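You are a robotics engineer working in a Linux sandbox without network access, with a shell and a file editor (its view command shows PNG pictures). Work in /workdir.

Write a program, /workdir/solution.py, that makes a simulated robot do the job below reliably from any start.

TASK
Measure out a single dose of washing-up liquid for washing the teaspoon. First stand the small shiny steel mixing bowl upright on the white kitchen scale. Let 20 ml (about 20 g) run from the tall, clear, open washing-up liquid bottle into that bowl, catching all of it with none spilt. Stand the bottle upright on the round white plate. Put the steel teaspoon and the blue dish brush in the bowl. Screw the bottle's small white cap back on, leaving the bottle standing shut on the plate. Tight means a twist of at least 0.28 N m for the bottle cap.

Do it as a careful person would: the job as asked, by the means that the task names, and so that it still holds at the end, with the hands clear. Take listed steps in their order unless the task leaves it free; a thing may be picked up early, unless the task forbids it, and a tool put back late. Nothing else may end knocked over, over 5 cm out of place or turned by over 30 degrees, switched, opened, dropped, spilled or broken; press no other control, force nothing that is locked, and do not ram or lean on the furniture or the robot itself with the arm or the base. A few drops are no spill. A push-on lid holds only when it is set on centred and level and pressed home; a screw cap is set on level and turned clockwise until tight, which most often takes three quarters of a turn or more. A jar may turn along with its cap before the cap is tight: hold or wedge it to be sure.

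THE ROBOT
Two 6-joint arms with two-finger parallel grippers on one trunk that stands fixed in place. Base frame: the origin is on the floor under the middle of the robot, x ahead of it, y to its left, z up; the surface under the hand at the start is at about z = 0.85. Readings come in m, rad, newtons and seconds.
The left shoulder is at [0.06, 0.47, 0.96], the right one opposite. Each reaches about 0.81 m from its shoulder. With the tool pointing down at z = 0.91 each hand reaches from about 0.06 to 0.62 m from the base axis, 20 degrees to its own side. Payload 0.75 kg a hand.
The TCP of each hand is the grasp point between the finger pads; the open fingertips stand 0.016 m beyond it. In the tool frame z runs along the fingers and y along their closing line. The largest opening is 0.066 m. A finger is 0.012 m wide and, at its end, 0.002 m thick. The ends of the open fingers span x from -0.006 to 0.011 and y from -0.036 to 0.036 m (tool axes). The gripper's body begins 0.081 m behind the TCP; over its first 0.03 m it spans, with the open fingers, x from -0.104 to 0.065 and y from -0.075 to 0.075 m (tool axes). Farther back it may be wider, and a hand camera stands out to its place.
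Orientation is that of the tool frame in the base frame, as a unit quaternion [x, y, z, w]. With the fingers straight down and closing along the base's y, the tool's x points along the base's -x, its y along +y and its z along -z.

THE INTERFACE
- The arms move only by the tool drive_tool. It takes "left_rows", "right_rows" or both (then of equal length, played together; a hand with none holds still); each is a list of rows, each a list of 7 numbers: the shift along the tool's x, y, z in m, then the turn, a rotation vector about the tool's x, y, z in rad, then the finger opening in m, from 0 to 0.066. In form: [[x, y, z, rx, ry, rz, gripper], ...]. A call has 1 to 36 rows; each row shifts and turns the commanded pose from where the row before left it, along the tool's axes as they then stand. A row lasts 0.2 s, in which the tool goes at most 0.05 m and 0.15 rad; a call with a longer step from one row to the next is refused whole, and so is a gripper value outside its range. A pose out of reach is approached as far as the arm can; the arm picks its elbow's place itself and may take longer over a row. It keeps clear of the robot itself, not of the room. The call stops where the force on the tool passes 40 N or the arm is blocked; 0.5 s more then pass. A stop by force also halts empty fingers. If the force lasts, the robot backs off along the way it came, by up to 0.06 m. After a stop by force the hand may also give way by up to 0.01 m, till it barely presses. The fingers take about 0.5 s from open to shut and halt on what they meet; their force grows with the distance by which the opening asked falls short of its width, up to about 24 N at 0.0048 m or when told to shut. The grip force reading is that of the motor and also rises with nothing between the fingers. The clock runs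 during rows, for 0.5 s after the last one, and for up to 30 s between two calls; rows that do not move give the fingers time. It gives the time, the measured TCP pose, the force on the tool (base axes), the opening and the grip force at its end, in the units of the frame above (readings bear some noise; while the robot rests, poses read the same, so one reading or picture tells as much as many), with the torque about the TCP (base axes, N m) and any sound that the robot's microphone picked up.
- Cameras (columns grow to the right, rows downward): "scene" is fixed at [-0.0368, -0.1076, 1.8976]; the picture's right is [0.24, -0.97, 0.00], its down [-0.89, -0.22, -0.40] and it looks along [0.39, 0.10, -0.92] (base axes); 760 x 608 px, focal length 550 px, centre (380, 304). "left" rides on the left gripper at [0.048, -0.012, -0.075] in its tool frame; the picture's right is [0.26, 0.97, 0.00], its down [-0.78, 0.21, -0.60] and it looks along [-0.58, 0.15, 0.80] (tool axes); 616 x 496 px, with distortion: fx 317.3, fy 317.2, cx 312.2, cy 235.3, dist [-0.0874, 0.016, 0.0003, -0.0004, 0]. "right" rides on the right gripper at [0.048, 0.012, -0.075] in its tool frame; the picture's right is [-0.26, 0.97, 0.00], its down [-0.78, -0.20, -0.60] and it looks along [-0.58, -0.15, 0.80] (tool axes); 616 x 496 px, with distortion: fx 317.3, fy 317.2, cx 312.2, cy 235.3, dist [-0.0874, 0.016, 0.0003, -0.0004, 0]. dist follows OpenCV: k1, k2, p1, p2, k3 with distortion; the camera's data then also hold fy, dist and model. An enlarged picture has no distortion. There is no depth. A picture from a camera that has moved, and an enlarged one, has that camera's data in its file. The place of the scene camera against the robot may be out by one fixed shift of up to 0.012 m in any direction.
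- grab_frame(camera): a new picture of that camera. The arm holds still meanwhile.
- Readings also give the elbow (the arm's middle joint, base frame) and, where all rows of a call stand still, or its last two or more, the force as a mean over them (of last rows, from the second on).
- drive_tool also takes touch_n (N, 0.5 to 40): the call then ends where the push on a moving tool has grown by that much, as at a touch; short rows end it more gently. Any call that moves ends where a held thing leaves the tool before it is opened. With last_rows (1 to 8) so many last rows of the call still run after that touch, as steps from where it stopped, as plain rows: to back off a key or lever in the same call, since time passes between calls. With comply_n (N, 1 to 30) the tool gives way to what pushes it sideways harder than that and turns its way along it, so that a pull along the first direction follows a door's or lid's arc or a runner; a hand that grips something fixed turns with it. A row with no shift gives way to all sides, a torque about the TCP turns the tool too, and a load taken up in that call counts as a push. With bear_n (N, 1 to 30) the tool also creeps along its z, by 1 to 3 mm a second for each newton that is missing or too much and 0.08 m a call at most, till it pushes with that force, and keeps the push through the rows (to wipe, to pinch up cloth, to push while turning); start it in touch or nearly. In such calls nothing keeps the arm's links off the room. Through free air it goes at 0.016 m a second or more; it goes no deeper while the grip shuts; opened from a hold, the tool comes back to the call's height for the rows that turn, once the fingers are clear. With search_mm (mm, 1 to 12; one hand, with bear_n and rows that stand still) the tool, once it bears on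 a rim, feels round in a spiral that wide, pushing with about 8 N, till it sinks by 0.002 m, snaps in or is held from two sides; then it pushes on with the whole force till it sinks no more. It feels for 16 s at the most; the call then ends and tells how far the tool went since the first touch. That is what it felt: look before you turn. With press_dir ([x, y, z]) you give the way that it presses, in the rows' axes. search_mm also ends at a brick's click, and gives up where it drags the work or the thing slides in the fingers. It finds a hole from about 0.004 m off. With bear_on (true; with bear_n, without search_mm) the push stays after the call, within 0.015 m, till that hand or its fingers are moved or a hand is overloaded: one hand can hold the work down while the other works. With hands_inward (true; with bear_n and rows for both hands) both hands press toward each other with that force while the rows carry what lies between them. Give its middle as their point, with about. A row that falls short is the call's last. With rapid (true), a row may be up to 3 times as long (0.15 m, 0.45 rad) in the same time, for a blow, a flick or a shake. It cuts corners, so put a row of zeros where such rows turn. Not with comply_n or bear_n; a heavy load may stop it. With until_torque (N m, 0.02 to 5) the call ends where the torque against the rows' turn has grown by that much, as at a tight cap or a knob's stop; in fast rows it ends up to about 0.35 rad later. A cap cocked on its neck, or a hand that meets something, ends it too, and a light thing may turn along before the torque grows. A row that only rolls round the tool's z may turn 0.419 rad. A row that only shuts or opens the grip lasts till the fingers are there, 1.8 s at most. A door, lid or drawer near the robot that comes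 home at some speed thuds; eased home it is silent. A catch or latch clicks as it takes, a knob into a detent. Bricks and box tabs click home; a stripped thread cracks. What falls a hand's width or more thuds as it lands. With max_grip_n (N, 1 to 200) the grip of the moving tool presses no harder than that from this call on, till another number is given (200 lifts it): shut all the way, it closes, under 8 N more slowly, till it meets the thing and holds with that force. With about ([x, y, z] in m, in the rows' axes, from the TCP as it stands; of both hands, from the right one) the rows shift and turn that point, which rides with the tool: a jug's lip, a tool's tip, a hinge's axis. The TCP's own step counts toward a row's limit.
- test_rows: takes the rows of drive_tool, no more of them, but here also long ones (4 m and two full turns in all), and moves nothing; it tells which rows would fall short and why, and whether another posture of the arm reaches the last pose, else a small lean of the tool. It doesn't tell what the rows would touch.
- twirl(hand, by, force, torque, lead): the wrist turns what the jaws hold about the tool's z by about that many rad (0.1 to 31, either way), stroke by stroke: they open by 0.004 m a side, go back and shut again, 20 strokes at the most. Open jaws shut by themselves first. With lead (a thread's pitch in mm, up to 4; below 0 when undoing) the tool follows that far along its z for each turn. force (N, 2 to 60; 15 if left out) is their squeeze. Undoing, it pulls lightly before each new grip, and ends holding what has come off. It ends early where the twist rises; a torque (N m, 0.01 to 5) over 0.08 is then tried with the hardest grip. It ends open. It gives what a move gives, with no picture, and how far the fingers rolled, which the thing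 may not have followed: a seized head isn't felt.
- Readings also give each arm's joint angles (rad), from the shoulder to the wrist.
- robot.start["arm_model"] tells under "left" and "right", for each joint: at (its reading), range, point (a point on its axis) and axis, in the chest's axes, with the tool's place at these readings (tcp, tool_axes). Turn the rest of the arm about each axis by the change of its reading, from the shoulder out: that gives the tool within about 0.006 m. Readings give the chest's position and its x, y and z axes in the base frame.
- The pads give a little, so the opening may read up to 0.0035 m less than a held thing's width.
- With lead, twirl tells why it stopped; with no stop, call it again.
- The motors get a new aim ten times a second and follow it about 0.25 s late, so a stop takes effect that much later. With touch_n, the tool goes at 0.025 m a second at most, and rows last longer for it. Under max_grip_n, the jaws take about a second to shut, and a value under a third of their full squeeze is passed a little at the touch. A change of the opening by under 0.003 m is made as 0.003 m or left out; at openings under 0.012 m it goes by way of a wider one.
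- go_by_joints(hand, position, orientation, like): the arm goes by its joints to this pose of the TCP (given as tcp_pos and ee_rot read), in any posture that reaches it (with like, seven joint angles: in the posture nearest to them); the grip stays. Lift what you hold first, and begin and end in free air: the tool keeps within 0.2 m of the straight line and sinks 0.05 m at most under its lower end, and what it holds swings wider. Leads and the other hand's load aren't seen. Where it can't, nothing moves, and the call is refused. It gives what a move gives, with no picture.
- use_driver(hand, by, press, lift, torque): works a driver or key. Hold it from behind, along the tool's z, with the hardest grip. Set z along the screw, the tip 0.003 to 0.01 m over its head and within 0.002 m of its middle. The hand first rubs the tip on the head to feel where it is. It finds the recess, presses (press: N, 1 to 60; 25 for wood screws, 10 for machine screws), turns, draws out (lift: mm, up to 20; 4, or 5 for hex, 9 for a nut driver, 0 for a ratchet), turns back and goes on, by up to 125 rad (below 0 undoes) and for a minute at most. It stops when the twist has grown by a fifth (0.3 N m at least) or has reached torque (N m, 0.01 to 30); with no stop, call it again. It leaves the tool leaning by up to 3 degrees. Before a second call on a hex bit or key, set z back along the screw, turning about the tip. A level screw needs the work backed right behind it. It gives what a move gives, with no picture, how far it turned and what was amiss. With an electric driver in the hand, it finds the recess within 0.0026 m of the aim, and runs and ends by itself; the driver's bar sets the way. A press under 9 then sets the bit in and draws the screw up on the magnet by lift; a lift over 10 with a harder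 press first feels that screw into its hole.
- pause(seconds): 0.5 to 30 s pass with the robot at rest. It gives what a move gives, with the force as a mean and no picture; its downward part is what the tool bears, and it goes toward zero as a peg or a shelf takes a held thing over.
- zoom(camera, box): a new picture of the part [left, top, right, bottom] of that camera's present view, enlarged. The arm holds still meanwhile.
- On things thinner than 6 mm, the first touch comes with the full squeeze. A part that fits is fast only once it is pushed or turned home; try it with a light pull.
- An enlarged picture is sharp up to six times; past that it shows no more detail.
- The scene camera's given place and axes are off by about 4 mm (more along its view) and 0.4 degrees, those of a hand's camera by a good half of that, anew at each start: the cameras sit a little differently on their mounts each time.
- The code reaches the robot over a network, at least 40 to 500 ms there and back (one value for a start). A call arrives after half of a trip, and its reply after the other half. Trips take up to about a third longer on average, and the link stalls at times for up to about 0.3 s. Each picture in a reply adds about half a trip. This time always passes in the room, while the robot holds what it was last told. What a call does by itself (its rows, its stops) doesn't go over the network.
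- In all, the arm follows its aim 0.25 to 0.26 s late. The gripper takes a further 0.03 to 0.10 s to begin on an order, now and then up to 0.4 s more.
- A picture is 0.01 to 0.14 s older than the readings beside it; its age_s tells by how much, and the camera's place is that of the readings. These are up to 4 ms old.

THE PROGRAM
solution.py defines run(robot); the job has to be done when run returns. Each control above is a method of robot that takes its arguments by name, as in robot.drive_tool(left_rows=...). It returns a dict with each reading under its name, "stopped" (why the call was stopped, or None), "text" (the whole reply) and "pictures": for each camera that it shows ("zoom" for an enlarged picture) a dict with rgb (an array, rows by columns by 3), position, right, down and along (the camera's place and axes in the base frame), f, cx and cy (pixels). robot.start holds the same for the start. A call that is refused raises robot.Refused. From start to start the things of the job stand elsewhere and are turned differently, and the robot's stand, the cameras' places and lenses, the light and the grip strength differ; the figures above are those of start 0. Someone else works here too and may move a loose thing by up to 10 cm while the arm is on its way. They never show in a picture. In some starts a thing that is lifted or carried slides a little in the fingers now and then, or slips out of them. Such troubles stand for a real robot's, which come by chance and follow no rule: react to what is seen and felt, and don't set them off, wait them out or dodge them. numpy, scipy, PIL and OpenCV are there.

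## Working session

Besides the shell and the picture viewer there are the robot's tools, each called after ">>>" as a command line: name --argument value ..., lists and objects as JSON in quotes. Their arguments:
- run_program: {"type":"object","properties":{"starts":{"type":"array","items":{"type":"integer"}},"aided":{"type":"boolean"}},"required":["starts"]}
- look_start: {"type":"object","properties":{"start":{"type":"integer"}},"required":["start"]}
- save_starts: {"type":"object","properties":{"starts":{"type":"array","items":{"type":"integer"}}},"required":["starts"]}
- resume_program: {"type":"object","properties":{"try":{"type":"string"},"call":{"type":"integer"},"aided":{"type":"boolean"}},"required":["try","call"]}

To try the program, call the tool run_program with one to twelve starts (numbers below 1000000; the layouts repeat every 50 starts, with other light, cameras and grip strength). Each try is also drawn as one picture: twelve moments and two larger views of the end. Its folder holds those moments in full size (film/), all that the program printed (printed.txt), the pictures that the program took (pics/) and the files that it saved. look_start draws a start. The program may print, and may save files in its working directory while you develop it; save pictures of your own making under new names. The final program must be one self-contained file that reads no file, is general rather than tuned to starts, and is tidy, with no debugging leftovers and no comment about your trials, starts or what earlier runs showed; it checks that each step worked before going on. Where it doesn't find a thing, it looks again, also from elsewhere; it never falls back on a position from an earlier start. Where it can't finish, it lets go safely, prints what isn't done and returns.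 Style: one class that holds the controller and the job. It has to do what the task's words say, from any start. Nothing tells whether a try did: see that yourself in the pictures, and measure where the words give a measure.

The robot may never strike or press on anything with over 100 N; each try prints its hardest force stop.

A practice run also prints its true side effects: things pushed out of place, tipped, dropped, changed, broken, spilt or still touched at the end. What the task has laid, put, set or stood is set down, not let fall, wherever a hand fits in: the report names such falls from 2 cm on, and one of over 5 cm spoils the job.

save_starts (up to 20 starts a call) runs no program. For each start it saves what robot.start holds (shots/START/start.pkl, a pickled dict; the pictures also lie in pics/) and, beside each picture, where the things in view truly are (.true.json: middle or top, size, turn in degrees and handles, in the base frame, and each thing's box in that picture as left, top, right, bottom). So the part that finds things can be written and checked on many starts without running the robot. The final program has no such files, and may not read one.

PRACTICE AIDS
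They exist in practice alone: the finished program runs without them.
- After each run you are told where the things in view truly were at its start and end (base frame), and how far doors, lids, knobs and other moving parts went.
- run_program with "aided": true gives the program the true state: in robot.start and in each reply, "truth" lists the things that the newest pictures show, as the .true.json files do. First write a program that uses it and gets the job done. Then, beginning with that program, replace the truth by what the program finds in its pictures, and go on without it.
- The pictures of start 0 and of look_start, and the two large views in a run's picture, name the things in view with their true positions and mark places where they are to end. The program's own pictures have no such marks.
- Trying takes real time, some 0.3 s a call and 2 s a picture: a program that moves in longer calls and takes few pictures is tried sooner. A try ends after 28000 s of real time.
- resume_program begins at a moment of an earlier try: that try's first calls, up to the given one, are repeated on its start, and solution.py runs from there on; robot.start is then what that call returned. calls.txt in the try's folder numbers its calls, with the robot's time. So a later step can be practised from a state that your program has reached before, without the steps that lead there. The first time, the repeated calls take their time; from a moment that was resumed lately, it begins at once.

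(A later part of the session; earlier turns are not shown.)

```bash
cd /workdir && cat src/a_head.py src/b_motion.py
```

```text
"""Dose 20 g of washing-up liquid into the bowl on the scale, add spoon and brush, and cap the bottle on the plate."""
import itertools

import cv2
import numpy as np
from scipy.optimize import least_squares
from scipy.sparse.csgraph import dijkstra
from scipy.spatial.transform import Rotation

UP = np.array([0.0, 0.0, 1.0])
DEG = np.pi / 180
HANDS = ("left", "right")

# The arms: shoulders, link lengths, joint directions and joint ranges.
SHOULDER = {"left": np.array([0.06, 0.47, 0.96]), "right": np.array([0.06, -0.47, 0.96])}
SIDE = {"left": 1, "right": -1}
SIGN = {"left": np.array([-1.0, 1, 1, -1, 1, -1]), "right": np.ones(6)}
UPPER_ARM, UPPER_BEND, FOREARM, HAND = np.hypot(0.3, 0.06), np.arctan2(0.06, 0.3), 0.3, 0.2
LOWEST = np.array([-3.054, -1.815, 0.035, -3.054, -1.832, -3.054])
HIGHEST = np.array([3.054, 1.221, 3.106, 3.054, 2.199, 3.054])
OPEN = 0.066
HOUSING = [[0, -0.055, -0.092, 0.024], [0, 0.055, -0.092, 0.024], [0, 0, -0.11, 0.04], [0, 0, -0.16, 0.04],
           [0.045, 0, -0.095, 0.03], [-0.07, 0, -0.105, 0.036]]

# Heights and sizes of the things, in m.
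COUNTER, HEADROOM = 0.85, 1.55
PAN_HEIGHT, DISPLAY = 0.018, np.array([-0.104, 0.0, 0.018])
PLATE_RADIUS, PLATE_HEIGHT, PLATE_FLOOR = 0.0995, 0.02, 0.006
BOWL_RADIUS, BOWL_HEIGHT = 0.103, 0.10
BOWL_INSIDE = np.array([[0.0, 0.044, 0.066, 0.082, 0.092, 0.098, 0.105], [0.002, 0.003, 0.016, 0.036, 0.06, 0.1, 0.1]])
BOTTLE_HEIGHT = 0.293
CAP_RADIUS, CAP_HEIGHT, CAP_DEPTH = 0.0165, 0.044, 0.017
DOSE, TIGHT = 20, 0.28

# Balls (x, y, z, radius) that fill each thing, in its own frame: on what it stands, x along its length.
BALLS = {
    "scale": [[x, y, -0.042, 0.06] for x in (-0.07, 0.034) for y in (-0.028, 0.028)],
    "plate": [[0, 0, -0.08, 0.1]],
    "bowl": [[across * np.cos(a), across * np.sin(a), z, radius] for across, z, radius, count in
             ((0.1, 0.096, 0.004, 36), (0.088, 0.05, 0.008, 18), (0.062, 0.016, 0.008, 12))
             for a in np.arange(count) * 2 * np.pi / count],
    "bottle": [[x, 0, z, 0.023] for x in (-0.02, 0.02) for z in np.arange(0.023, 0.23, 0.033)]
              + [[0, 0, 0.245, 0.025], [0, 0, 0.278, 0.015]],
    "cap": [[0, 0, 0.017, 0.017], [0, 0, 0.033, 0.011]],
    "spoon": [[-0.067, 0, 0.004, 0.004], [-0.035, 0, 0.008, 0.004], [0, 0, 0.011, 0.003], [0.047, -0.006, 0.008, 0.008],
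              [0.047, 0.006, 0.008, 0.008], [0.066, 0, 0.008, 0.004]],
    "brush": [[x, 0, 0.021 + 0.11 * x, 0.01] for x in np.arange(-0.115, 0.08, 0.0125)]
              + [[0.1 + x, y, z, 0.008] for x, y in ((0.017, 0), (0, 0.017), (0, -0.017), (-0.017, 0)) for z in (0.008, 0.031)],
}

# For each thing: the height of its middle and how far around it a picture has to reach; after what turn it looks the same.
FRAMES = {"scale": (0.018, 0.17), "plate": (0.02, 0.135), "bowl": (0.1, 0.14), "bottle": (0.16, 0.14), "cap": (0.02, 0.05),
          "spoon": (0.008, 0.1), "brush": (0.02, 0.16)}
PERIODS = {"scale": 2 * np.pi, "plate": 1e-9, "bowl": 1e-9, "bottle": np.pi, "cap": 1e-9, "spoon": 2 * np.pi, "brush": 2 * np.pi}

# The back and the right end of the counter are taken up: posts (x, y, radius, height), seen from the scale.
TAKEN = ([(0.265, y, 0.1, 0.095) for y in np.arange(-0.6, 0.7, 0.1)] + [(0.45, y, 0.13, 0.35) for y in np.arange(-0.9, 0.8, 0.15)]
         + [(0.06, -0.7, 0.07, 0.1), (0.06, -0.82, 0.07, 0.1), (0.26, -0.75, 0.12, 0.28), (0.3, 0.52, 0.15, 0.18)])
FRONT_EDGE, FREE_DEPTH = -0.268, 0.06

# The digits 0 to 9 of the scale's display: how much ink lies in each of 8 by 5 cells.
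DIGITS = np.array([list(map(int, digit)) for digit in (
    "1797167276940589404994049850586828517961", "1692087920329200292002920019201394388877",
    "2798277287310670039302950295007833498877", "1798277286210660178101585110498727828972",
    "0059001990055911819154191967984449300191", "5889476210752208999443068000498627738971",
    "0698258264841109799397068850495827717971", "7789944367001930057001930049100670007600",
    "2798277176850663878158376940498606838982", "1797177286940588506949879011485628528971")]) / 9

# The map of the counter: one cell a millimetre, rows toward the robot, columns to its right.
MAP_CORNER, MAP_SHAPE, CELL = np.array([0.80, 0.70]), (560, 1400), 0.001

# How far the cameras and the joints' zeros may be out: scene camera (turn, shift), then for
# each hand its six joints and its camera's mount (turn, shift).
SPREAD = np.r_[[0.007] * 3, [0.008] * 3,
               np.tile([0.007, 0.007, 0.008, 0.035, 0.035, 0.035] + [0.003] * 3 + [0.002] * 3, 2)]

# The outlines of the open fingertips in the left hand's picture (the right one's is its mirror
# image) when the camera sits as given, and their middles in the tool frame.
TIP_OUTLINES = np.array([[[122.1, 147.1], [211.3, 139.0], [209.0, 170.1], [167.6, 248.7]],
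                         [[420.0, 301.9], [403.5, 215.8], [416.4, 190.4], [484.1, 228.1]]])
TIP_MIDDLES = np.array([[0.005, -0.036, 0.003], [0.005, 0.036, 0.003]])


class Job:
    """The controller of the two arms and the job that they do."""

    def __init__(self, robot):
        self.robot = robot
        self.reading = dict(robot.start)
        self.cameras = {name: self.view(name, picture) for name, picture in robot.start["pictures"].items()}
        self.errors = np.zeros(len(SPREAD))
        self.sightings = []
        self.tips = {}
        self.marks = None
        self.command = {hand: self.read_joints(hand) for hand in HANDS}
        self.in_step = {hand: True for hand in HANDS}
        self.trim = {hand: np.zeros((2, 6)) for hand in HANDS}
        self.grip = {hand: OPEN for hand in HANDS}
        self.load = {hand: np.zeros((0, 4)) for hand in HANDS}
        self.obstacles = {"shoulders": [(x, y, 0.08, z + 0.03) for x, y, z in SHOULDER.values()]}
        self.found = {}
        self.held = {}
        self.empty_weight = None
        self.plate_home = None
        self.cap_on = self.cap_tight = False

    # ------------------------------------------------------------------ geometry

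    @staticmethod
    def turn(vector):
        return Rotation.from_rotvec(vector).as_matrix()

    @staticmethod
    def turn_vector(matrix):
        return Rotation.from_matrix(matrix).as_rotvec()

    @staticmethod
    def about_y(angle):
        c, s = np.cos(angle), np.sin(angle)
        return np.array([[c, 0, s], [0, 1, 0], [-s, 0, c]])

    @staticmethod
    def about_z(angle):
        c, s = np.cos(angle), np.sin(angle)
        return np.array([[c, -s, 0], [s, c, 0], [0, 0, 1]])

    @staticmethod
    def heading(angle):
        return np.array([np.cos(angle), np.sin(angle), 0.0])

    @staticmethod
    def bearing(vector):
        return np.arctan2(vector[1], vector[0])

    @staticmethod
    def wrap(angle, period=2 * np.pi):
        return (angle + period / 2) % period - period / 2

    @staticmethod
    def at_height(point, z):
        return np.array([point[0], point[1], z])

    @staticmethod
    def apart(a, b):
        return float(np.hypot(a[0] - b[0], a[1] - b[1]))

    def tool(self, azimuth, pitch, roll=0.0):
        """Tool axes with the fingers along the azimuth, pitched down; without roll the camera is underneath."""
        return self.about_z(azimuth) @ self.about_y(np.pi / 2 + pitch) @ self.about_z(roll)

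    # ------------------------------------------------------------------ the arm's model

    def links(self, hand, q):
        """Elbow, wrist, TCP and tool axes at the joint angles q."""
        q = q * SIGN[hand]
        swing = self.about_z(q[0])
        elbow = SHOULDER[hand] + UPPER_ARM * swing @ self.about_y(q[1] + UPPER_BEND)[:, 2]
        axes = swing @ self.about_y(q[1] + q[2])
        wrist = elbow + FOREARM * axes[:, 2]
        axes = axes @ self.about_z(q[3]) @ self.about_y(q[4]) @ self.about_z(q[5])
        return elbow, wrist, wrist + HAND * axes[:, 2], axes

    def forward(self, hand, q):
        return self.links(hand, q)[2:]

    def postures(self, hand, point, axes, margin=0.03):
        """The joint angles, at most two sets, that bring the tool to a pose."""
        wrist = point - HAND * axes[:, 2] - SHOULDER[hand]
        far = np.linalg.norm(wrist)
        if not 0.1 < far < UPPER_ARM + FOREARM - 0.0005:
            return []
        swing, slant = self.bearing(wrist), np.arccos(wrist[2] / far)
        upper = slant - np.arccos((UPPER_ARM ** 2 + far ** 2 - FOREARM ** 2) / (2 * UPPER_ARM * far)) - UPPER_BEND
        fore = slant + np.arccos((FOREARM ** 2 + far ** 2 - UPPER_ARM ** 2) / (2 * FOREARM * far))
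        rest = (self.about_z(swing) @ self.about_y(fore)).T @ axes
        first, bend = np.arctan2(rest[1, 2], rest[0, 2]), np.arccos(np.clip(rest[2, 2], -1, 1))
        last = np.arctan2(rest[2, 1], -rest[2, 0])
        wrists = ((first, bend, last), (self.wrap(first + np.pi), -bend, self.wrap(last + np.pi)))
        both = [np.array([swing, upper, fore - upper, *angles]) * SIGN[hand] for angles in wrists]
        return [q for q in both if self.slack(hand, q) > margin]

    def slack(self, hand, q):
        """How far the nearest joint is from the end of its range."""
        read = q - self.zeros(hand)
        return min((read - LOWEST).min(), (HIGHEST - read).min())

    def zeros(self, hand, errors=None):
        """What has to be added to the joint readings to give the true angles."""
        first = 6 + 12 * HANDS.index(hand)
        return (self.errors if errors is None else errors)[first:first + 6]

    def read_joints(self, hand):
        return np.array(self.reading[hand + "_joint angles"], float)[[0, 1, 3, 4, 5, 6]]

    def joints(self, hand):
        return self.read_joints(hand) + self.zeros(hand)

    def pose(self, hand):
        """Where the tool truly is."""
        point, axes = self.forward(hand, self.joints(hand))
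        return point + self.reading[hand + "_tcp_pos"] - self.forward(hand, self.read_joints(hand))[0], axes

    def gap(self, hand):
        return self.reading[hand + "_finger_gap"]

    def play(self, hand, q):
        """How far each joint stays off its command when it was last moved upward (row 0) or downward (row 1)."""
        elbow, wrist, point, _ = self.links(hand, q)
        outward = self.heading(q[0] * SIGN[hand][0])
        torque = outward @ (8.1 * elbow + 9.2 * wrist + 3.1 * point - 20.4 * SHOULDER[hand])
        usual = [[-2, 1.6 * torque - 6.5, -3, -3.6, -5, -4], [3, 4.2 * torque + 15, 14, 3.9, 5, 4]]
        return np.array(usual) / 1000 + self.trim[hand]

    # ------------------------------------------------------------------ paths

    def trace(self, hand, poses, q=None, step=0.02, turn=0.1):
        """Joint angles, one set a row, along straight lines through the poses; None if the arm can't follow."""
        q = self.joints(hand) if q is None else q
        start, path = self.forward(hand, q), []
        for point, axes in poses:
            twist = self.turn_vector(start[1].T @ axes)
            count = int(max(np.linalg.norm(point - start[0]) / step, np.linalg.norm(twist) / turn)) + 1
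            for share in np.arange(1, count + 1) / count:
                choices = self.postures(hand, start[0] + share * (point - start[0]), start[1] @ self.turn(share * twist), 0.01)
                if not choices:
                    return None
                nearest = min(choices, key=lambda choice: np.abs(choice - q).max())
                if np.abs(nearest - q).max() > 0.9:
                    return None
                path += self.sweep(q, nearest, 0.2)
                q = nearest
            start = point, axes
        return path

    @staticmethod
    def sweep(start, end, step=0.1):
        """Joint angles, one set a row, along a straight line in joint space."""
        count = int(np.abs((end - start) / step).max()) + 1
        return [start + (end - start) * (k + 1) / count for k in range(count)]

    def gripper(self, hand):
        """Balls (x, y, z, radius) in the tool frame that fill what is held, the fingertips and the rest of the hand."""
        half = max(self.grip[hand], 0.01) / 2
        fingers = [[0.002, side * (half + out), z, radius] for out, z, radius in
                   ((0.002, 0.01, 0.007), (0.008, -0.02, 0.012), (0.016, -0.05, 0.018)) for side in (-1, 1)]
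        return np.vstack([self.load[hand], fingers, HOUSING])

    def body(self, hand, q):
        """Balls that fill the gripper and the forearm at the joint angles q."""
        elbow, wrist, point, axes = self.links(hand, q)
        balls = self.gripper(hand)
        balls[:, :3] = point + balls[:, :3] @ axes.T
        return np.vstack([balls, np.c_[np.linspace(wrist, elbow, 6), np.full(6, 0.04)]])

    def clearances(self, hand, path, touch=()):
        """At each posture of a path, the room between the arm and the counter, the things and the other arm.

        The fingertips and what they hold may touch the things named."""
        balls = np.array([self.body(hand, q) for q in path])
        x, y, z, radius = np.moveaxis(balls, -1, 0)
        rooms = {"counter": z - COUNTER, "ceiling": HEADROOM - z}
        for name, posts in self.obstacles.items():
            a, b, across, top = np.transpose(posts)[:, :, None, None]
            rooms[name] = np.sqrt((np.sqrt((x - a) ** 2 + (y - b) ** 2) - across).clip(0) ** 2 + (z - top).clip(0) ** 2).min(0)
        other = HANDS[1 - HANDS.index(hand)]
        for k, ball in enumerate(self.body(other, self.joints(other))):
            rooms[k] = np.linalg.norm(balls[..., :3] - ball[:3], axis=2) - ball[3] - 0.02
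        for name in set(touch) & set(rooms):
            rooms[name][:, :2 + len(self.load[hand])] = np.inf
        return (np.min(list(rooms.values()), axis=0) - radius).min(1)

    def clearance(self, hand, path, touch=()):
        return self.clearances(hand, path, touch).min()

    def spills(self, hand, path):
        """Whether a path tips the open bottle too far."""
        name, _, turn = self.held.get(hand, (None,) * 3)
        return name == "bottle" and any(self.forward(hand, q)[1][2] @ turn[:, 2] < 0.85 for q in path)

    def choose(self, hand, options, touch=(), suits=None, from_here=False):
        """The best of the options (cost, poses) that the arm can follow: the posture to begin in, and the poses."""
        here, best = self.joints(hand), (np.inf, None, None)
        for cost, poses in sorted(options, key=lambda option: option[0]):
            if cost >= best[0]:
                break
            for q in [here] if from_here else self.postures(hand, *poses[0]):
                path = self.trace(hand, poses, q, 0.03, 0.2) if suits is None or suits(q) else None
                if path is None:
                    continue
                room = self.clearance(hand, path, touch)
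                slack, elbow = min(self.slack(hand, step) for step in path), min(step[2] for step in path)
                total = (cost + 60 * max(0.018 - room, 0) + 4 * max(0.15 - slack, 0) + 2 * max(0.65 - elbow, 0)
                         + (0.15 if hand in self.held else 0.03) * np.abs(q - here).max())
                if room > 0.002 and elbow > 0.4 and total < best[0]:
                    best = total, q, poses
        if best[1] is None:
            raise RuntimeError(f"the {hand} arm has no way to do it")
        return best[1:]

    def waypoints(self, hand, start, goal, count):
        """Postures that a way between two postures might go through: withdrawn, raised and scattered ones."""
        nodes, chance = [], np.random.default_rng(count)
        for q in (start, goal):
            point, axes = self.forward(hand, q)
            inward = -self.heading(self.bearing(point - SHOULDER[hand]))
            for shift in (0.05 * UP, 0.1 * UP + 0.05 * inward, -0.05 * axes[:, 2], 0.03 * UP - 0.1 * axes[:, 2],
                          0.06 * UP + 0.14 * inward):
                nodes += (self.trace(hand, [(point + shift, axes)], q, 0.05) or [])[-1:]
        for share in chance.uniform(-0.2, 1.2, count).clip(0, 1):
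            bend = chance.uniform([-0.7, -0.8, -0.9, -0.3, -0.5, 0], [0.7, 0.15, 0.5, 0.3, 0.5, 0])
            q = start + share * (goal - start) + chance.uniform(0.2, (count / 90) ** 0.4) * bend
            if self.held.get(hand, [None])[0] == "bottle":
                axes = self.tool(q[0] * SIGN[hand][0] + chance.normal(0, 0.7), 0)
                nodes += self.postures(hand, self.links(hand, q)[1] + HAND * axes[:, 2], axes)
            else:
                nodes.append(q)
        return nodes

    def route(self, hand, goal, count=90):
        """The shortest free path to a posture through a net of waypoints."""
        start = self.joints(hand)
        nodes = np.array([start, goal, *self.waypoints(hand, start, goal, count)])
        room = np.array([min(self.clearance(hand, [q]), 0.035) * (self.slack(hand, q) > 0) for q in nodes])
        room[2:][room[2:] < max(min(0.03, *room[:2]), 0.003)] = -np.inf
        pace = np.array([0.06, 0.06, 0.07, 0.13, 0.12, 0.14]) * (0.7 if len(self.load[hand]) else 1)
        changes = np.abs(nodes[:, None] - nodes)
        cost = 3 + np.linalg.norm(changes / pace, axis=2)
        cost[np.isinf(room)] = cost[:, np.isinf(room)] = 0
        wrist_straightens = np.outer(nodes[:, 4], nodes[:, 4]) < 0.1 * changes[..., 4] + 0.01
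        cost[wrist_straightens & (changes[..., 3] > 1.2 * changes[..., 4] + 0.05)] = 0
        free = {}
        for _ in range(5 * count):
            before = dijkstra(cost, indices=0, return_predecessors=True)[1]
            if before[1] < 0:
                break
            way = [1]
            while way[0]:
                way.insert(0, before[way[0]])
            for a, b in zip(way, way[1:]):
                if (a, b) not in free:
                    path = self.sweep(nodes[a], nodes[b], pace)
                    ends = np.minimum(room[a] + 0.003 * np.arange(len(path)), room[b] + 0.003 * np.arange(len(path))[::-1])
                    if self.spills(hand, path) or (self.clearances(hand, path) < np.minimum(ends - 0.004, 0.03)).any():
                        cost[a, b] = cost[b, a] = 0
                        break
                    free[a, b] = path
            else:
                return [q for edge in zip(way, way[1:]) for q in free[edge]]
        if count > 300:
            raise RuntimeError(f"the {hand} arm has no free way")
        return self.route(hand, goal, 2 * count)

    # ------------------------------------------------------------------ moving

    def ask(self, control, **arguments):
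        reply = getattr(self.robot, control)(**arguments)
        self.reading.update(reply)
        return reply

    def rows(self, hand, start, end):
        """The rows that take the commanded pose from one set of joint angles to another."""
        (point, axes), (to_point, to_axes) = self.forward(hand, start), self.forward(hand, end)
        shift, twist = axes.T @ (to_point - point), self.turn_vector(axes.T @ to_axes)
        if np.linalg.norm(shift) < 0.049 and np.linalg.norm(twist) < 0.148:
            return [[*map(float, shift), *map(float, twist), float(self.grip[hand])]]
        return self.rows(hand, start, (start + end) / 2) + self.rows(hand, (start + end) / 2, end)

    def drive(self, hand, path, free=True, caution=1.0, after=None):
        """Follow a path of true joint angles, commanding past each joint's play. In free air, learn that play."""
        if not self.in_step[hand]:
            self.fall_in_step(hand)
        last = self.read_joints(hand) if after is None else after - self.zeros(hand)
        begin, behind, rows = last, last - self.command[hand], []
        moved = np.zeros(6)
        for q in path:
            aim = q - self.zeros(hand)
            change, play = aim - last, self.play(hand, q)
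            behind = behind + (np.where(change > 0, *play) - behind) * caution * (1 - np.exp(-np.abs(change) / 0.002))
            moved = np.where(change * moved >= 0, moved + change, change)
            command = np.clip(aim - behind, LOWEST + 0.002, HIGHEST - 0.002)
            rows += self.rows(hand, self.command[hand], command)
            self.command[hand], last = command, aim
        for first in range(0, len(rows), 36):
            stopped = self.ask("drive_tool", **{hand + "_rows": rows[first:first + 36]})["stopped"]
            if stopped:
                self.in_step[hand] = False
                return stopped
        if free:
            now = self.read_joints(hand)
            miss = now - self.command[hand] - np.where(moved > 0, *self.play(hand, path[-1]))
            for joint in np.nonzero((np.abs(moved) > 0.003) & (np.abs(now - begin) > 0.002))[0]:
                self.trim[hand][int(moved[joint] < 0), joint] += 0.6 * np.clip(miss[joint], -0.02, 0.02)
        return None

    def fall_in_step(self, hand):
        """After a stop the commanded pose is unknown: command one outright that leaves the arm where it is."""
        read = self.read_joints(hand)
        command = np.clip(read - self.play(hand, read).mean(0), LOWEST + 0.01, HIGHEST - 0.01)
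        point, axes = self.forward(hand, command)
        self.ask("go_by_joints", hand=hand, position=point.tolist(), like=np.insert(command, 2, 0).tolist(),
                 orientation=Rotation.from_matrix(axes).as_quat().tolist())
        self.command[hand], self.in_step[hand] = command, True

    def settle(self, hand, point, axes, within=0.0015):
        """Take out what is left of the tool's error, sparing the sticky shoulder where the other joints can do it."""
        def error(pose):
            return np.r_[point - pose[0], 0.12 * self.turn_vector(axes @ pose[1].T)]

        for _ in range(8):
            off = error(self.pose(hand))
            if np.linalg.norm(off[:3]) < within and np.linalg.norm(off[3:]) < 1.3 * within:
                return
            q = self.joints(hand)
            here = error(self.forward(hand, q))
            slopes = np.array([here - error(self.forward(hand, q + 1e-4 * joint)) for joint in np.eye(6)]).T / 1e-4
            effort = np.array([0.02, 0.03, 0.03, 0.02, 0.02, 0.02])
            change = np.linalg.solve(slopes.T @ slopes + np.diag(effort ** 2), slopes.T @ off)
            if abs(change[1]) < 0.005:
                effort[1] = 10
                change = np.linalg.solve(slopes.T @ slopes + np.diag(effort ** 2), slopes.T @ off)
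            if self.drive(hand, [q + change], caution=0.85):
                return

    def line(self, hand, poses, step):
        path = self.trace(hand, poses, step=step)
        if path is None:
            raise RuntimeError(f"the {hand} arm can't follow its line")
        return path

    def move(self, hand, *poses, step=0.02, within=None, free=True):
        """Take the tool along straight lines through the poses."""
        self.follow(hand, self.line(hand, poses, step), free)
        if within:
            self.settle(hand, *poses[-1], within)

    def lower(self, hand, point, axes, above, below):
        """Let the tool down in steps, from above a point to below it, until something bears it."""
        self.move(hand, (point + above * UP, axes), step=0.012, within=0.003)
        path, heights = [self.joints(hand)] + self.line(hand, [(point - below * UP, axes)], 0.003), []
        for last, q in zip(path, path[1:]):
            stopped = self.drive(hand, [q], free=False, after=last)
            heights.append(self.pose(hand)[0][2])
            if stopped or (len(heights) > 2 and heights[-3] - heights[-1] < 0.0018):
                return

    def roll(self, hand, angle, pace, **options):
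        """Turn the tool about its fingers from wherever it is commanded to be. Tells what stopped it."""
        count = int(abs(angle) / pace) + 1
        self.in_step[hand] = False
        return self.ask("drive_tool", **{hand + "_rows": [[0, 0, 0, 0, 0, angle / count, self.grip[hand]]] * count}, **options)["stopped"]

    def travel(self, hand, goal, within=None):
        """Take the arm to a posture through free air."""
        self.follow(hand, self.route(hand, goal))
        if np.abs(self.joints(hand) - goal)[3:].max() > 0.3:
            self.in_step[hand] = False
            self.follow(hand, self.route(hand, goal))
        if within:
            self.settle(hand, *self.forward(hand, goal), within)

    def follow(self, hand, path, free=True):
        stopped = self.drive(hand, path, free)
        if stopped:
            raise RuntimeError(f"the {hand} arm was stopped: {stopped}")

    def fingers(self, hand, opening, **options):
        self.grip[hand] = float(np.clip(opening, 0, OPEN))
        self.ask("drive_tool", **{hand + "_rows": [[0, 0, 0, 0, 0, 0, self.grip[hand]]] * 2}, **options)

    def park(self, hand):
        """Hold the hand beside its shoulder, out of the scene camera's way."""
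        point = np.array([0.2, 0.63 * SIDE[hand], 1.16])
        self.travel(hand, self.postures(hand, point, self.tool(0.85 * SIDE[hand], 90 * DEG))[0])
```

```bash
cd /workdir && cat src/c_camera.py src/d_finding.py src/e_handling.py
```

```text
    # ------------------------------------------------------------------ cameras

    def view(self, camera, picture):
        """A picture with its camera's data and the arm's posture."""
        return dict(picture, camera=camera, q=None if camera == "scene" else self.read_joints(camera),
                    position=np.array(picture["position"], float),
                    axes=np.array([picture[name] for name in ("right", "down", "along")], float).T)

    def corrected(self, view, errors=None):
        """The view with its camera where it truly is."""
        errors = self.errors if errors is None else errors
        if view["camera"] == "scene":
            return dict(view, position=view["position"] + errors[3:6], axes=self.turn(errors[:3]) @ view["axes"])
        hand = view["camera"]
        mount = errors[12 + 12 * HANDS.index(hand):][:6]
        point, axes = self.forward(hand, view["q"])
        true_point, true_axes = self.forward(hand, view["q"] + self.zeros(hand, errors))
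        return dict(view, position=true_point + true_axes @ (axes.T @ (view["position"] - point) + mount[3:]),
                    axes=true_axes @ self.turn(mount[:3]) @ axes.T @ view["axes"])

    @staticmethod
    def project(view, points):
        """The pixels at which points show."""
        local = (np.asarray(points) - view["position"]) @ view["axes"]
        x, y = (local[..., k] / np.maximum(local[..., 2], 1e-3) for k in (0, 1))
        if view.get("dist") is not None:
            k1, k2, p1, p2, k3 = view["dist"]
            r = np.minimum(x * x + y * y, 4)
            scale = 1 + r * (k1 + r * (k2 + r * k3))
            x, y = x * scale + 2 * p1 * x * y + p2 * (r + 2 * x * x), y * scale + p1 * (r + 2 * y * y) + 2 * p2 * x * y
        return np.stack([view["cx"] + view["f"] * x, view["cy"] + view.get("fy", view["f"]) * y], -1)

    @staticmethod
    def inside(view, pixels, border=1):
        height, width = view["rgb"].shape[:2]
        return ((pixels > border) & (pixels < [width - 1 - border, height - 1 - border])).all(-1)

    def sample(self, view, points, image=None):
        """The picture's colours at a grid of points, and which of them are in view."""
        pixels = self.project(view, points).astype(np.float32)
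        image = view["rgb"] if image is None else image
        return cv2.remap(image, pixels, None, cv2.INTER_LINEAR, borderMode=cv2.BORDER_REPLICATE), self.inside(view, pixels)

    def grab(self, camera):
        if camera != "scene":
            self.ask("pause", seconds=0.5)
        return self.view(camera, self.ask("grab_frame", camera=camera)["pictures"][camera])

    def enlarge(self, view, point, reach):
        """A new, enlarged picture by the view's camera of all within reach of a point."""
        placed = self.corrected(view)
        size = np.array(view["rgb"].shape[1::-1], float)
        half = reach * view["f"] / max((point - placed["position"]) @ placed["axes"][:, 2], 0.02)
        half = size * np.clip(half / size[1], 1 / 14, 0.49)
        middle = np.clip(self.project(placed, point), half + 1, size - half - 1)
        reply = self.ask("zoom", camera=view["camera"], box=[*(middle - half).tolist(), *(middle + half).tolist()])
        return self.view(view["camera"], reply["pictures"]["zoom"])

    # ------------------------------------------------------------------ calibration by the water marks on the counter

    @staticmethod
    def map_points(rows, columns):
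        return np.stack([MAP_CORNER[0] - CELL * rows, MAP_CORNER[1] - CELL * columns, COUNTER + 0.0 * rows], -1)

    def on_counter(self, points, errors=None):
        """Where points of the map, which is drawn with the scene camera as given, truly lie."""
        errors = self.errors if errors is None else errors
        eye = self.cameras["scene"]["position"] + errors[3:6]
        rays = (points - self.cameras["scene"]["position"]) @ self.turn(errors[:3]).T
        return eye + rays * (COUNTER - eye[2]) / rays[..., 2:]

    def faint_marks(self, view, points):
        """The faint bright marks that the view shows at a grid of points, and where it shows bare counter."""
        image, seen = self.sample(view, points)
        height = view["position"][2] - COUNTER
        seen &= ((points - view["position"]) ** 2).sum(-1) < 0.0035 * height * view["f"]
        grey = image.mean(-1, dtype=np.float32)
        level = np.log(grey + 8)
        marks = cv2.GaussianBlur(level, (0, 0), 1.2) - cv2.GaussianBlur(level, (0, 0), 4)
        other = ~seen | (marks < -0.06) | (marks > 0.16) | (grey < 35)
        bare = cv2.dilate(other.astype(np.uint8), cv2.getStructuringElement(cv2.MORPH_ELLIPSE, (19, 19))) == 0
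        return marks * bare, bare

    def draw_map(self):
        """Map the marks on the counter from enlarged pictures of the scene camera."""
        points = self.map_points(*np.indices(MAP_SHAPE))
        self.marks, known = np.zeros(MAP_SHAPE, np.float32), np.zeros(MAP_SHAPE, bool)
        whole = self.grab("scene")
        tiles = [self.enlarge(whole, np.array([0.5, y, COUNTER]), 0.235) for y in (-0.48, 0.48, -0.16, 0.16)]
        for view in tiles + [whole]:
            marks, bare = self.faint_marks(view, points)
            self.marks[bare & ~known] = marks[bare & ~known]
            known |= bare

    def match_marks(self, view, reach, most):
        """For the clearest marks in a view: their cells, and how well they fit the map at each shift within reach."""
        half = 11
        marks, bare = self.faint_marks(view, self.on_counter(self.map_points(*np.indices(MAP_SHAPE))))
        strength = cv2.GaussianBlur(np.maximum(marks, 0) ** 2, (0, 0), 4)
        peaks = (strength == cv2.dilate(strength, np.ones((17, 17)))) & (strength > 0.006 ** 2)
        cells = np.argwhere(peaks & (cv2.blur(bare.astype(np.float32), (2 * half + 1,) * 2) > 0.8))
        cells = cells[np.argsort(-strength[tuple(cells.T)])[:most]]
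        padded, patches, span = np.pad(self.marks, reach + half), np.pad(marks, half), 2 * (reach + half) + 1
        grain = np.random.default_rng(0).normal(0, 0.002, (span, span)).astype(np.float32)
        fits = [cv2.matchTemplate(padded[i:i + span, j:j + span] + grain, patches[i:i + 2 * half + 1, j:j + 2 * half + 1],
                                  cv2.TM_CCOEFF_NORMED) for i, j in cells]
        return cells, np.array(fits)

    def nudged(self, view, change):
        return dict(view, position=view["position"] + change[3:], axes=self.turn(change[:3]) @ view["axes"])

    def rough_fit(self, view, spread, reach):
        """The turn and shift of a hand's camera that lays most of the marks in its view on marks of the map."""
        cells, fits = self.match_marks(view, reach, 45)
        if len(cells) < 5:
            return None
        widened = np.array([cv2.dilate(fit, np.ones((7, 7))) for fit in fits])
        peaks = np.argwhere((fits == widened) & (fits > 0.55))
        peaks = peaks[np.argsort(-fits[tuple(peaks.T)])[:4 * len(cells)]]
        if len(peaks) < 4:
            return None
        rays = self.map_points(*cells.T) - view["position"]
        motions = [np.cross(axis, rays) for axis in np.eye(3)] + [axis + 0 * rays for axis in np.eye(3)]
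        slopes = np.stack([(m - rays * m[:, 2:] / rays[:, 2:])[:, :2] for m in motions], -1) * spread / CELL
        triples = peaks[np.random.default_rng(0).integers(len(peaks), size=(30000, 3))]
        a, b = slopes[triples[..., 0]].reshape(-1, 6, 6) / 1.5, (reach - triples[..., 1:]).reshape(-1, 6, 1) / 1.5
        guesses = np.linalg.solve(a.transpose(0, 2, 1) @ a + np.eye(6), a.transpose(0, 2, 1) @ b)[..., 0]
        shifts = np.rint(reach - np.einsum("nij,kj->kni", slopes, guesses)).astype(int)
        within = ((shifts >= 0) & (shifts <= 2 * reach)).all(-1)
        shifts = shifts.clip(0, 2 * reach)
        agreement = (widened[np.arange(len(cells)), shifts[..., 0], shifts[..., 1]] - 0.45).clip(0) * within
        return guesses[np.argmax(agreement.sum(1) - 0.02 * (guesses ** 2).sum(1))] * spread

    def register(self, view):
        """Pixels of a hand's picture and the points of the map that they show, or None."""
        placed = self.corrected(view)
        known = sum(sighting[0]["camera"] == view["camera"] for sighting in self.sightings) >= 3
        spread = np.repeat([0.015, 0.004] if known else [0.05, 0.012], 3)
        change = self.rough_fit(placed, spread, 25 if known else 70)
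        if change is None:
            return None
        for reach in (9, 4):
            pixels, cells = [], []
            for cell, fit in zip(*self.match_marks(self.nudged(placed, change), reach, 70)):
                i, j = np.unravel_index(fit.argmax(), fit.shape)
                if fit[i, j] > 0.6 and 0 < min(i, j) and max(i, j) < 2 * reach:
                    fine = [0.5 * (a - c) / (a - 2 * b + c) for a, b, c in (fit[i - 1:i + 2, j], fit[i, j - 1:j + 2])]
                    pixels.append(self.project(self.nudged(placed, change), self.on_counter(self.map_points(*cell))))
                    cells.append(cell + np.add([i, j], fine) - reach)
            if len(cells) < 7:
                return None
            pixels, points = np.array(pixels), self.map_points(*np.transpose(cells))

            def misses(change):
                return self.project(self.nudged(placed, change), self.on_counter(points)) - pixels

            change = least_squares(lambda c: np.r_[2 * misses(c).ravel(), 0.3 * c / spread], change, loss="cauchy",
                                   x_scale=spread).x
        good = np.linalg.norm(misses(change), axis=1) < 1.2
        return (pixels[good], points[good]) if good.sum() >= max(7, 0.7 * len(good)) else None

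    def note_fingertips(self, view):
        """Add up how well the open fingertips' outlines fit a hand's picture at each shift."""
        hand, level = view["camera"], np.log(view["rgb"].mean(-1, dtype=np.float32) + 30)
        shifts = np.mgrid[-22:22.1:0.5, -22:22.1:0.5].reshape(2, -1).T
        mirror, fits = np.array([SIDE[hand], 1]), []
        for outline in TIP_OUTLINES:
            sides = np.diff(outline, axis=0)
            points = (outline[:-1] + np.linspace(0.08, 0.92, 14)[:, None, None] * sides).reshape(-1, 2)
            outward = np.tile(0.8 * sides[:, ::-1] * [1, -1] / np.linalg.norm(sides, axis=1)[:, None], (14, 1))
            centre = np.array([view["cx"], 0])
            out, within = (cv2.remap(level, ((points + step - centre) * mirror + centre + shifts[:, None]).astype(np.float32),
                                     None, cv2.INTER_LINEAR) for step in (outward, -outward))
            fits.append(np.minimum(out - within, 0.8).mean(1))
        total = fits + self.tips.get(hand, {"total": np.zeros(1)})["total"]
        self.tips[hand] = {"total": total, "shifts": shifts[total.argmax(1)], "view": dict(view, rgb=None)}

    def tip_misses(self, hand, errors):
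        """How far the fingertips show from where they would with these errors, in pixels."""
        view, middles = self.tips[hand]["view"], TIP_MIDDLES * [1, SIDE[hand], 1]
        point, axes = self.forward(hand, view["q"])
        true_point, true_axes = self.forward(hand, view["q"] + self.zeros(hand, errors))
        shown = self.project(view, point + middles @ axes.T) + self.tips[hand]["shifts"]
        return (self.project(self.corrected(view, errors), true_point + middles @ true_axes.T) - shown).ravel()

    def mark_misses(self, sighting, errors):
        view, pixels, points = sighting
        return (self.project(self.corrected(view, errors), self.on_counter(points, errors)) - pixels).ravel()

    def learn_from(self, view):
        """Refine the cameras' places and the joints' zeros with a hand's picture. Tells whether it was of use."""
        match = self.register(view)
        if match is None:
            return False
        sightings = self.sightings + [(dict(view, rgb=None), *match)]

        def misses(errors):
            pixels = [self.mark_misses(sighting, errors) for sighting in sightings]
            pixels += [self.tip_misses(hand, errors) for hand in self.tips]
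            return np.r_[1.5 * np.concatenate(pixels), errors / SPREAD]

        errors = least_squares(misses, self.errors, x_scale=SPREAD, loss="soft_l1", f_scale=2, max_nfev=12).x
        if np.abs(self.mark_misses(sightings[-1], errors)).mean() > 0.9 or np.abs(errors / SPREAD).max() > 4.5:
            return False
        self.sightings, self.errors = sightings, errors
        return True

    def foreseen(self, hand, q):
        """The view, without its picture, that a hand's camera has at the true joint angles q."""
        view = self.cameras[hand]
        (point, axes), (to_point, to_axes) = self.forward(hand, view["q"]), self.forward(hand, q - self.zeros(hand))
        return dict(view, q=q - self.zeros(hand), axes=to_axes @ axes.T @ view["axes"],
                    position=to_point + to_axes @ axes.T @ (view["position"] - point))

    def telling(self, sighting):
        """What a sighting tells about the errors, as an information matrix in units of their spread."""
        here = self.mark_misses(sighting, self.errors)
        slopes = np.array([self.mark_misses(sighting, self.errors + 0.01 * step) - here for step in np.diag(SPREAD)]) / 0.01
        return slopes @ slopes.T / (0.1 + 0.01 * len(here))

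    def stations(self, hand):
        """Postures in free air from which a hand's camera has many marks in view, with what each would tell."""
        strength = cv2.GaussianBlur(np.maximum(self.marks, 0) ** 2, (0, 0), 4)
        peaks = (strength == cv2.dilate(strength, np.ones((17, 17)))) & (strength > 0.009 ** 2)
        rough = cv2.dilate((np.abs(self.marks) > 0.008).astype(np.float32), np.ones((3, 3)))
        marks = self.map_points(*np.nonzero(peaks & (cv2.blur(rough, (45, 45)) < 0.4)))
        chance, found = np.random.default_rng(0), []
        for x, y, z, azimuth, pitch, roll in chance.uniform([0.28, 0.15, 1.06, -1.8, 0.7, -2.2], [0.56, 0.55, 1.24, 0.4, 1.7, 2.2], (500, 6)):
            axes = self.tool(azimuth * SIDE[hand], pitch, roll)
            for q in self.postures(hand, np.array([x, y * SIDE[hand], z]), axes, 0.15):
                view = self.foreseen(hand, q)
                pixels, rays = self.project(view, marks), marks - view["position"]
                far = np.linalg.norm(rays, axis=1)
                between_fingers = np.abs(pixels[:, 0] - view["cx"]) < 30 + 0.25 * pixels[:, 1]
                seen = self.inside(view, pixels, 15) & (between_fingers | (pixels[:, 1] < 135))
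                seen &= (far < 0.52) & (rays[:, 0] > -0.2 * far)
                if q[4] > 0.3 and abs(q[3]) < 1.4 and seen.sum() >= 10 and self.clearance(hand, [q]) > 0.04:
                    found.append((seen.sum(), q, (view, pixels[seen], marks[seen])))
        found.sort(key=lambda station: -station[0])
        return [(q, self.telling(sighting)) for _, q, sighting in found[:60]]

    def calibrate(self, hand):
        """Look at the counter from the most telling postures until four pictures have fitted the map."""
        self.note_fingertips(self.grab(hand))
        stations, used = self.stations(hand), 0
        for _ in range(min(10, len(stations))):
            known = sum(map(self.telling, self.sightings), np.eye(len(SPREAD)))
            gains = [np.linalg.slogdet(known + tells)[1] - 0.7 * np.abs(q - self.joints(hand)).max() for q, tells in stations]
            self.travel(hand, stations.pop(int(np.argmax(gains)))[0])
            view = self.grab(hand)
            self.note_fingertips(view)
            used += self.learn_from(view)
            if used == 4:
                break
        if used < 2:
            raise RuntimeError(f"the {hand} camera's place can't be found")


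    # ------------------------------------------------------------------ finding the things

    def floor(self, name, point):
        """The height on which a thing stands at a point."""
        for thing, under, reach, height in (("bowl", "scale", 0.08, PAN_HEIGHT), ("bottle", "plate", 0.06, PLATE_FLOOR)):
            if name == thing and under in self.found and self.apart(point, self.found[under]) < reach:
                return COUNTER + height
        return COUNTER

    def spot(self, place, offset):
        """A point given in the frame of a thing at a place (x, y, z, turn)."""
        return place[:3] + np.asarray(offset) @ self.about_z(place[3]).T

    def note(self, name, place):
        balls = np.array(BALLS[name])
        x, y, z = self.spot(place, balls[:, :3]).T
        self.found[name], self.obstacles[name] = place, np.c_[x, y, balls[:, 3], z + balls[:, 3]]
        if name == "bottle" and self.cap_on:
            self.note("cap", place + [0, 0, BOTTLE_HEIGHT - CAP_DEPTH, 0])
        return place

    def find(self, name):
        """Look for a thing with the scene camera."""
        whole = self.grab("scene")
        rough = self.search(name, whole)
        middle, reach = FRAMES[name]
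        place = self.locate(name, self.enlarge(whole, rough[:3] + middle * UP, reach), rough)
        if place is None:
            raise RuntimeError(f"the {name} isn't to be seen")
        return self.note(name, place)

    def find_again(self, name, camera):
        """Make sure with a camera that a thing is where it was, and look for it anew if it isn't."""
        view = self.grab(camera)
        if camera == "scene":
            view = self.enlarge(view, self.found[name][:3] + FRAMES[name][0] * UP, FRAMES[name][1])
        place = self.locate(name, view, self.found[name])
        return self.find(name) if place is None else self.note(name, place)

    def read_display(self, view):
        """The number on the scale's display in an enlarged picture, or None."""
        rows, columns = np.mgrid[-130:130, -220:220] * 0.0002
        points = self.spot(self.found["scale"], DISPLAY + np.stack([-rows, -columns, 0 * rows], -1))
        grey = self.sample(self.corrected(view), points)[0].mean(-1)
        _, labels, boxes, _ = cv2.connectedComponentsWithStats((grey < 0.42 * np.median(grey)).astype(np.uint8))
        number = ""
        for label in np.argsort(boxes[:, 0]):
            x, y, width, height, _ = boxes[label]
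            if 50 < height < 85 and 30 < width < 65 and abs(y + height / 2 - 130) < 60:
                ink = cv2.resize(np.float32(labels[y:y + height, x:x + width] == label), (5, 8), interpolation=cv2.INTER_AREA)
                misfits = np.sqrt(((DIGITS - ink.ravel()) ** 2).mean(1))
                number += str(misfits.argmin()) if misfits.min() < 0.2 else "?"
        return int(number[:-1]) if number[:-1].isdigit() else None

    def weigh(self, view):
        """What the scale shows once it has come to rest, read with the camera of a view."""
        last = None
        for _ in range(12):
            weight = self.read_display(self.enlarge(view, self.spot(self.found["scale"], DISPLAY), 0.04))
            if weight is not None and weight == last:
                return weight
            last = weight
            self.ask("pause", seconds=0.6)
        raise RuntimeError("the scale can't be read")

    # ------------------------------------------------------------------ taking and putting

    def tip_depth(self, axes, opening):
        """How far the lowest corner of the fingertips lies under the TCP."""
        corners = np.array([[x, side * (opening / 2 + 0.002), 0.016] for x in (-0.006, 0.011) for side in (-1, 1)])
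        return -(corners @ axes[2]).min()

    def reach_for(self, hand, name, grips, opening, suits=None):
        """Bring the open hand before a thing and make sure of its place from there. Gives the grip's poses."""
        self.grip[hand] = opening
        for _ in range(4):
            planned = self.found[name]
            q, poses = self.choose(hand, grips(planned), (name, "counter"), suits)
            self.travel(hand, q)
            seen = self.find_again(name, hand)
            turned = self.wrap(seen[3] - planned[3], PERIODS[name])
            if self.apart(seen, planned) < 0.008 and abs(turned) < 0.12:
                turn = self.about_z(turned)
                return [(seen[:3] + turn @ (point - planned[:3]), turn @ axes) for point, axes in poses]
        raise RuntimeError(f"the {name} doesn't stay where it is seen")

    def check_grip(self, hand, name, least, most):
        if not least < self.gap(hand) < most:
            raise RuntimeError(f"the {name} isn't held")

    def lift(self, hand, name, height, least, most):
        """Shut the fingers on a thing and raise it."""
        point, axes = self.pose(hand)
        self.fingers(hand, 0)
        self.check_grip(hand, name, least, most)
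        place, balls = self.found[name], np.array(BALLS[name])
        self.held[hand] = name, axes.T @ (place[:3] - point), axes.T @ self.about_z(place[3])
        self.load[hand] = np.c_[(self.spot(place, balls[:, :3]) - point) @ axes, balls[:, 3]]
        del self.obstacles[name]
        self.move(hand, (point + height * UP, axes), step=0.012, free=False)
        self.check_grip(hand, name, least, most)

    def holding_at(self, hand, point, yaw):
        """The tool's pose that has the held thing standing at a point, turned by yaw."""
        _, offset, turn = self.held[hand]
        axes = self.about_z(yaw) @ turn.T
        return point - axes @ offset, axes

    def let_go(self, hand, opening):
        """Open the fingers, and note where that leaves the held thing."""
        name, offset, turn = self.held.pop(hand)
        point, axes = self.pose(hand)
        self.load[hand] = np.zeros((0, 4))
        self.fingers(hand, opening)
        point = point + axes @ offset
        self.note(name, np.r_[point[:2], self.floor(name, point), self.bearing(axes @ turn[:, 0])])

    def withdraw(self, hand, *shifts):
        """Take the open hand away by the first of the shifts that is free."""
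        point, axes = self.pose(hand)
        options = [(0.2 * k, [(point + shift, axes)]) for k, shift in enumerate(shifts)]
        self.move(hand, *self.choose(hand, options, [*self.found, "counter"], from_here=True)[1], step=0.012, free=False)
```

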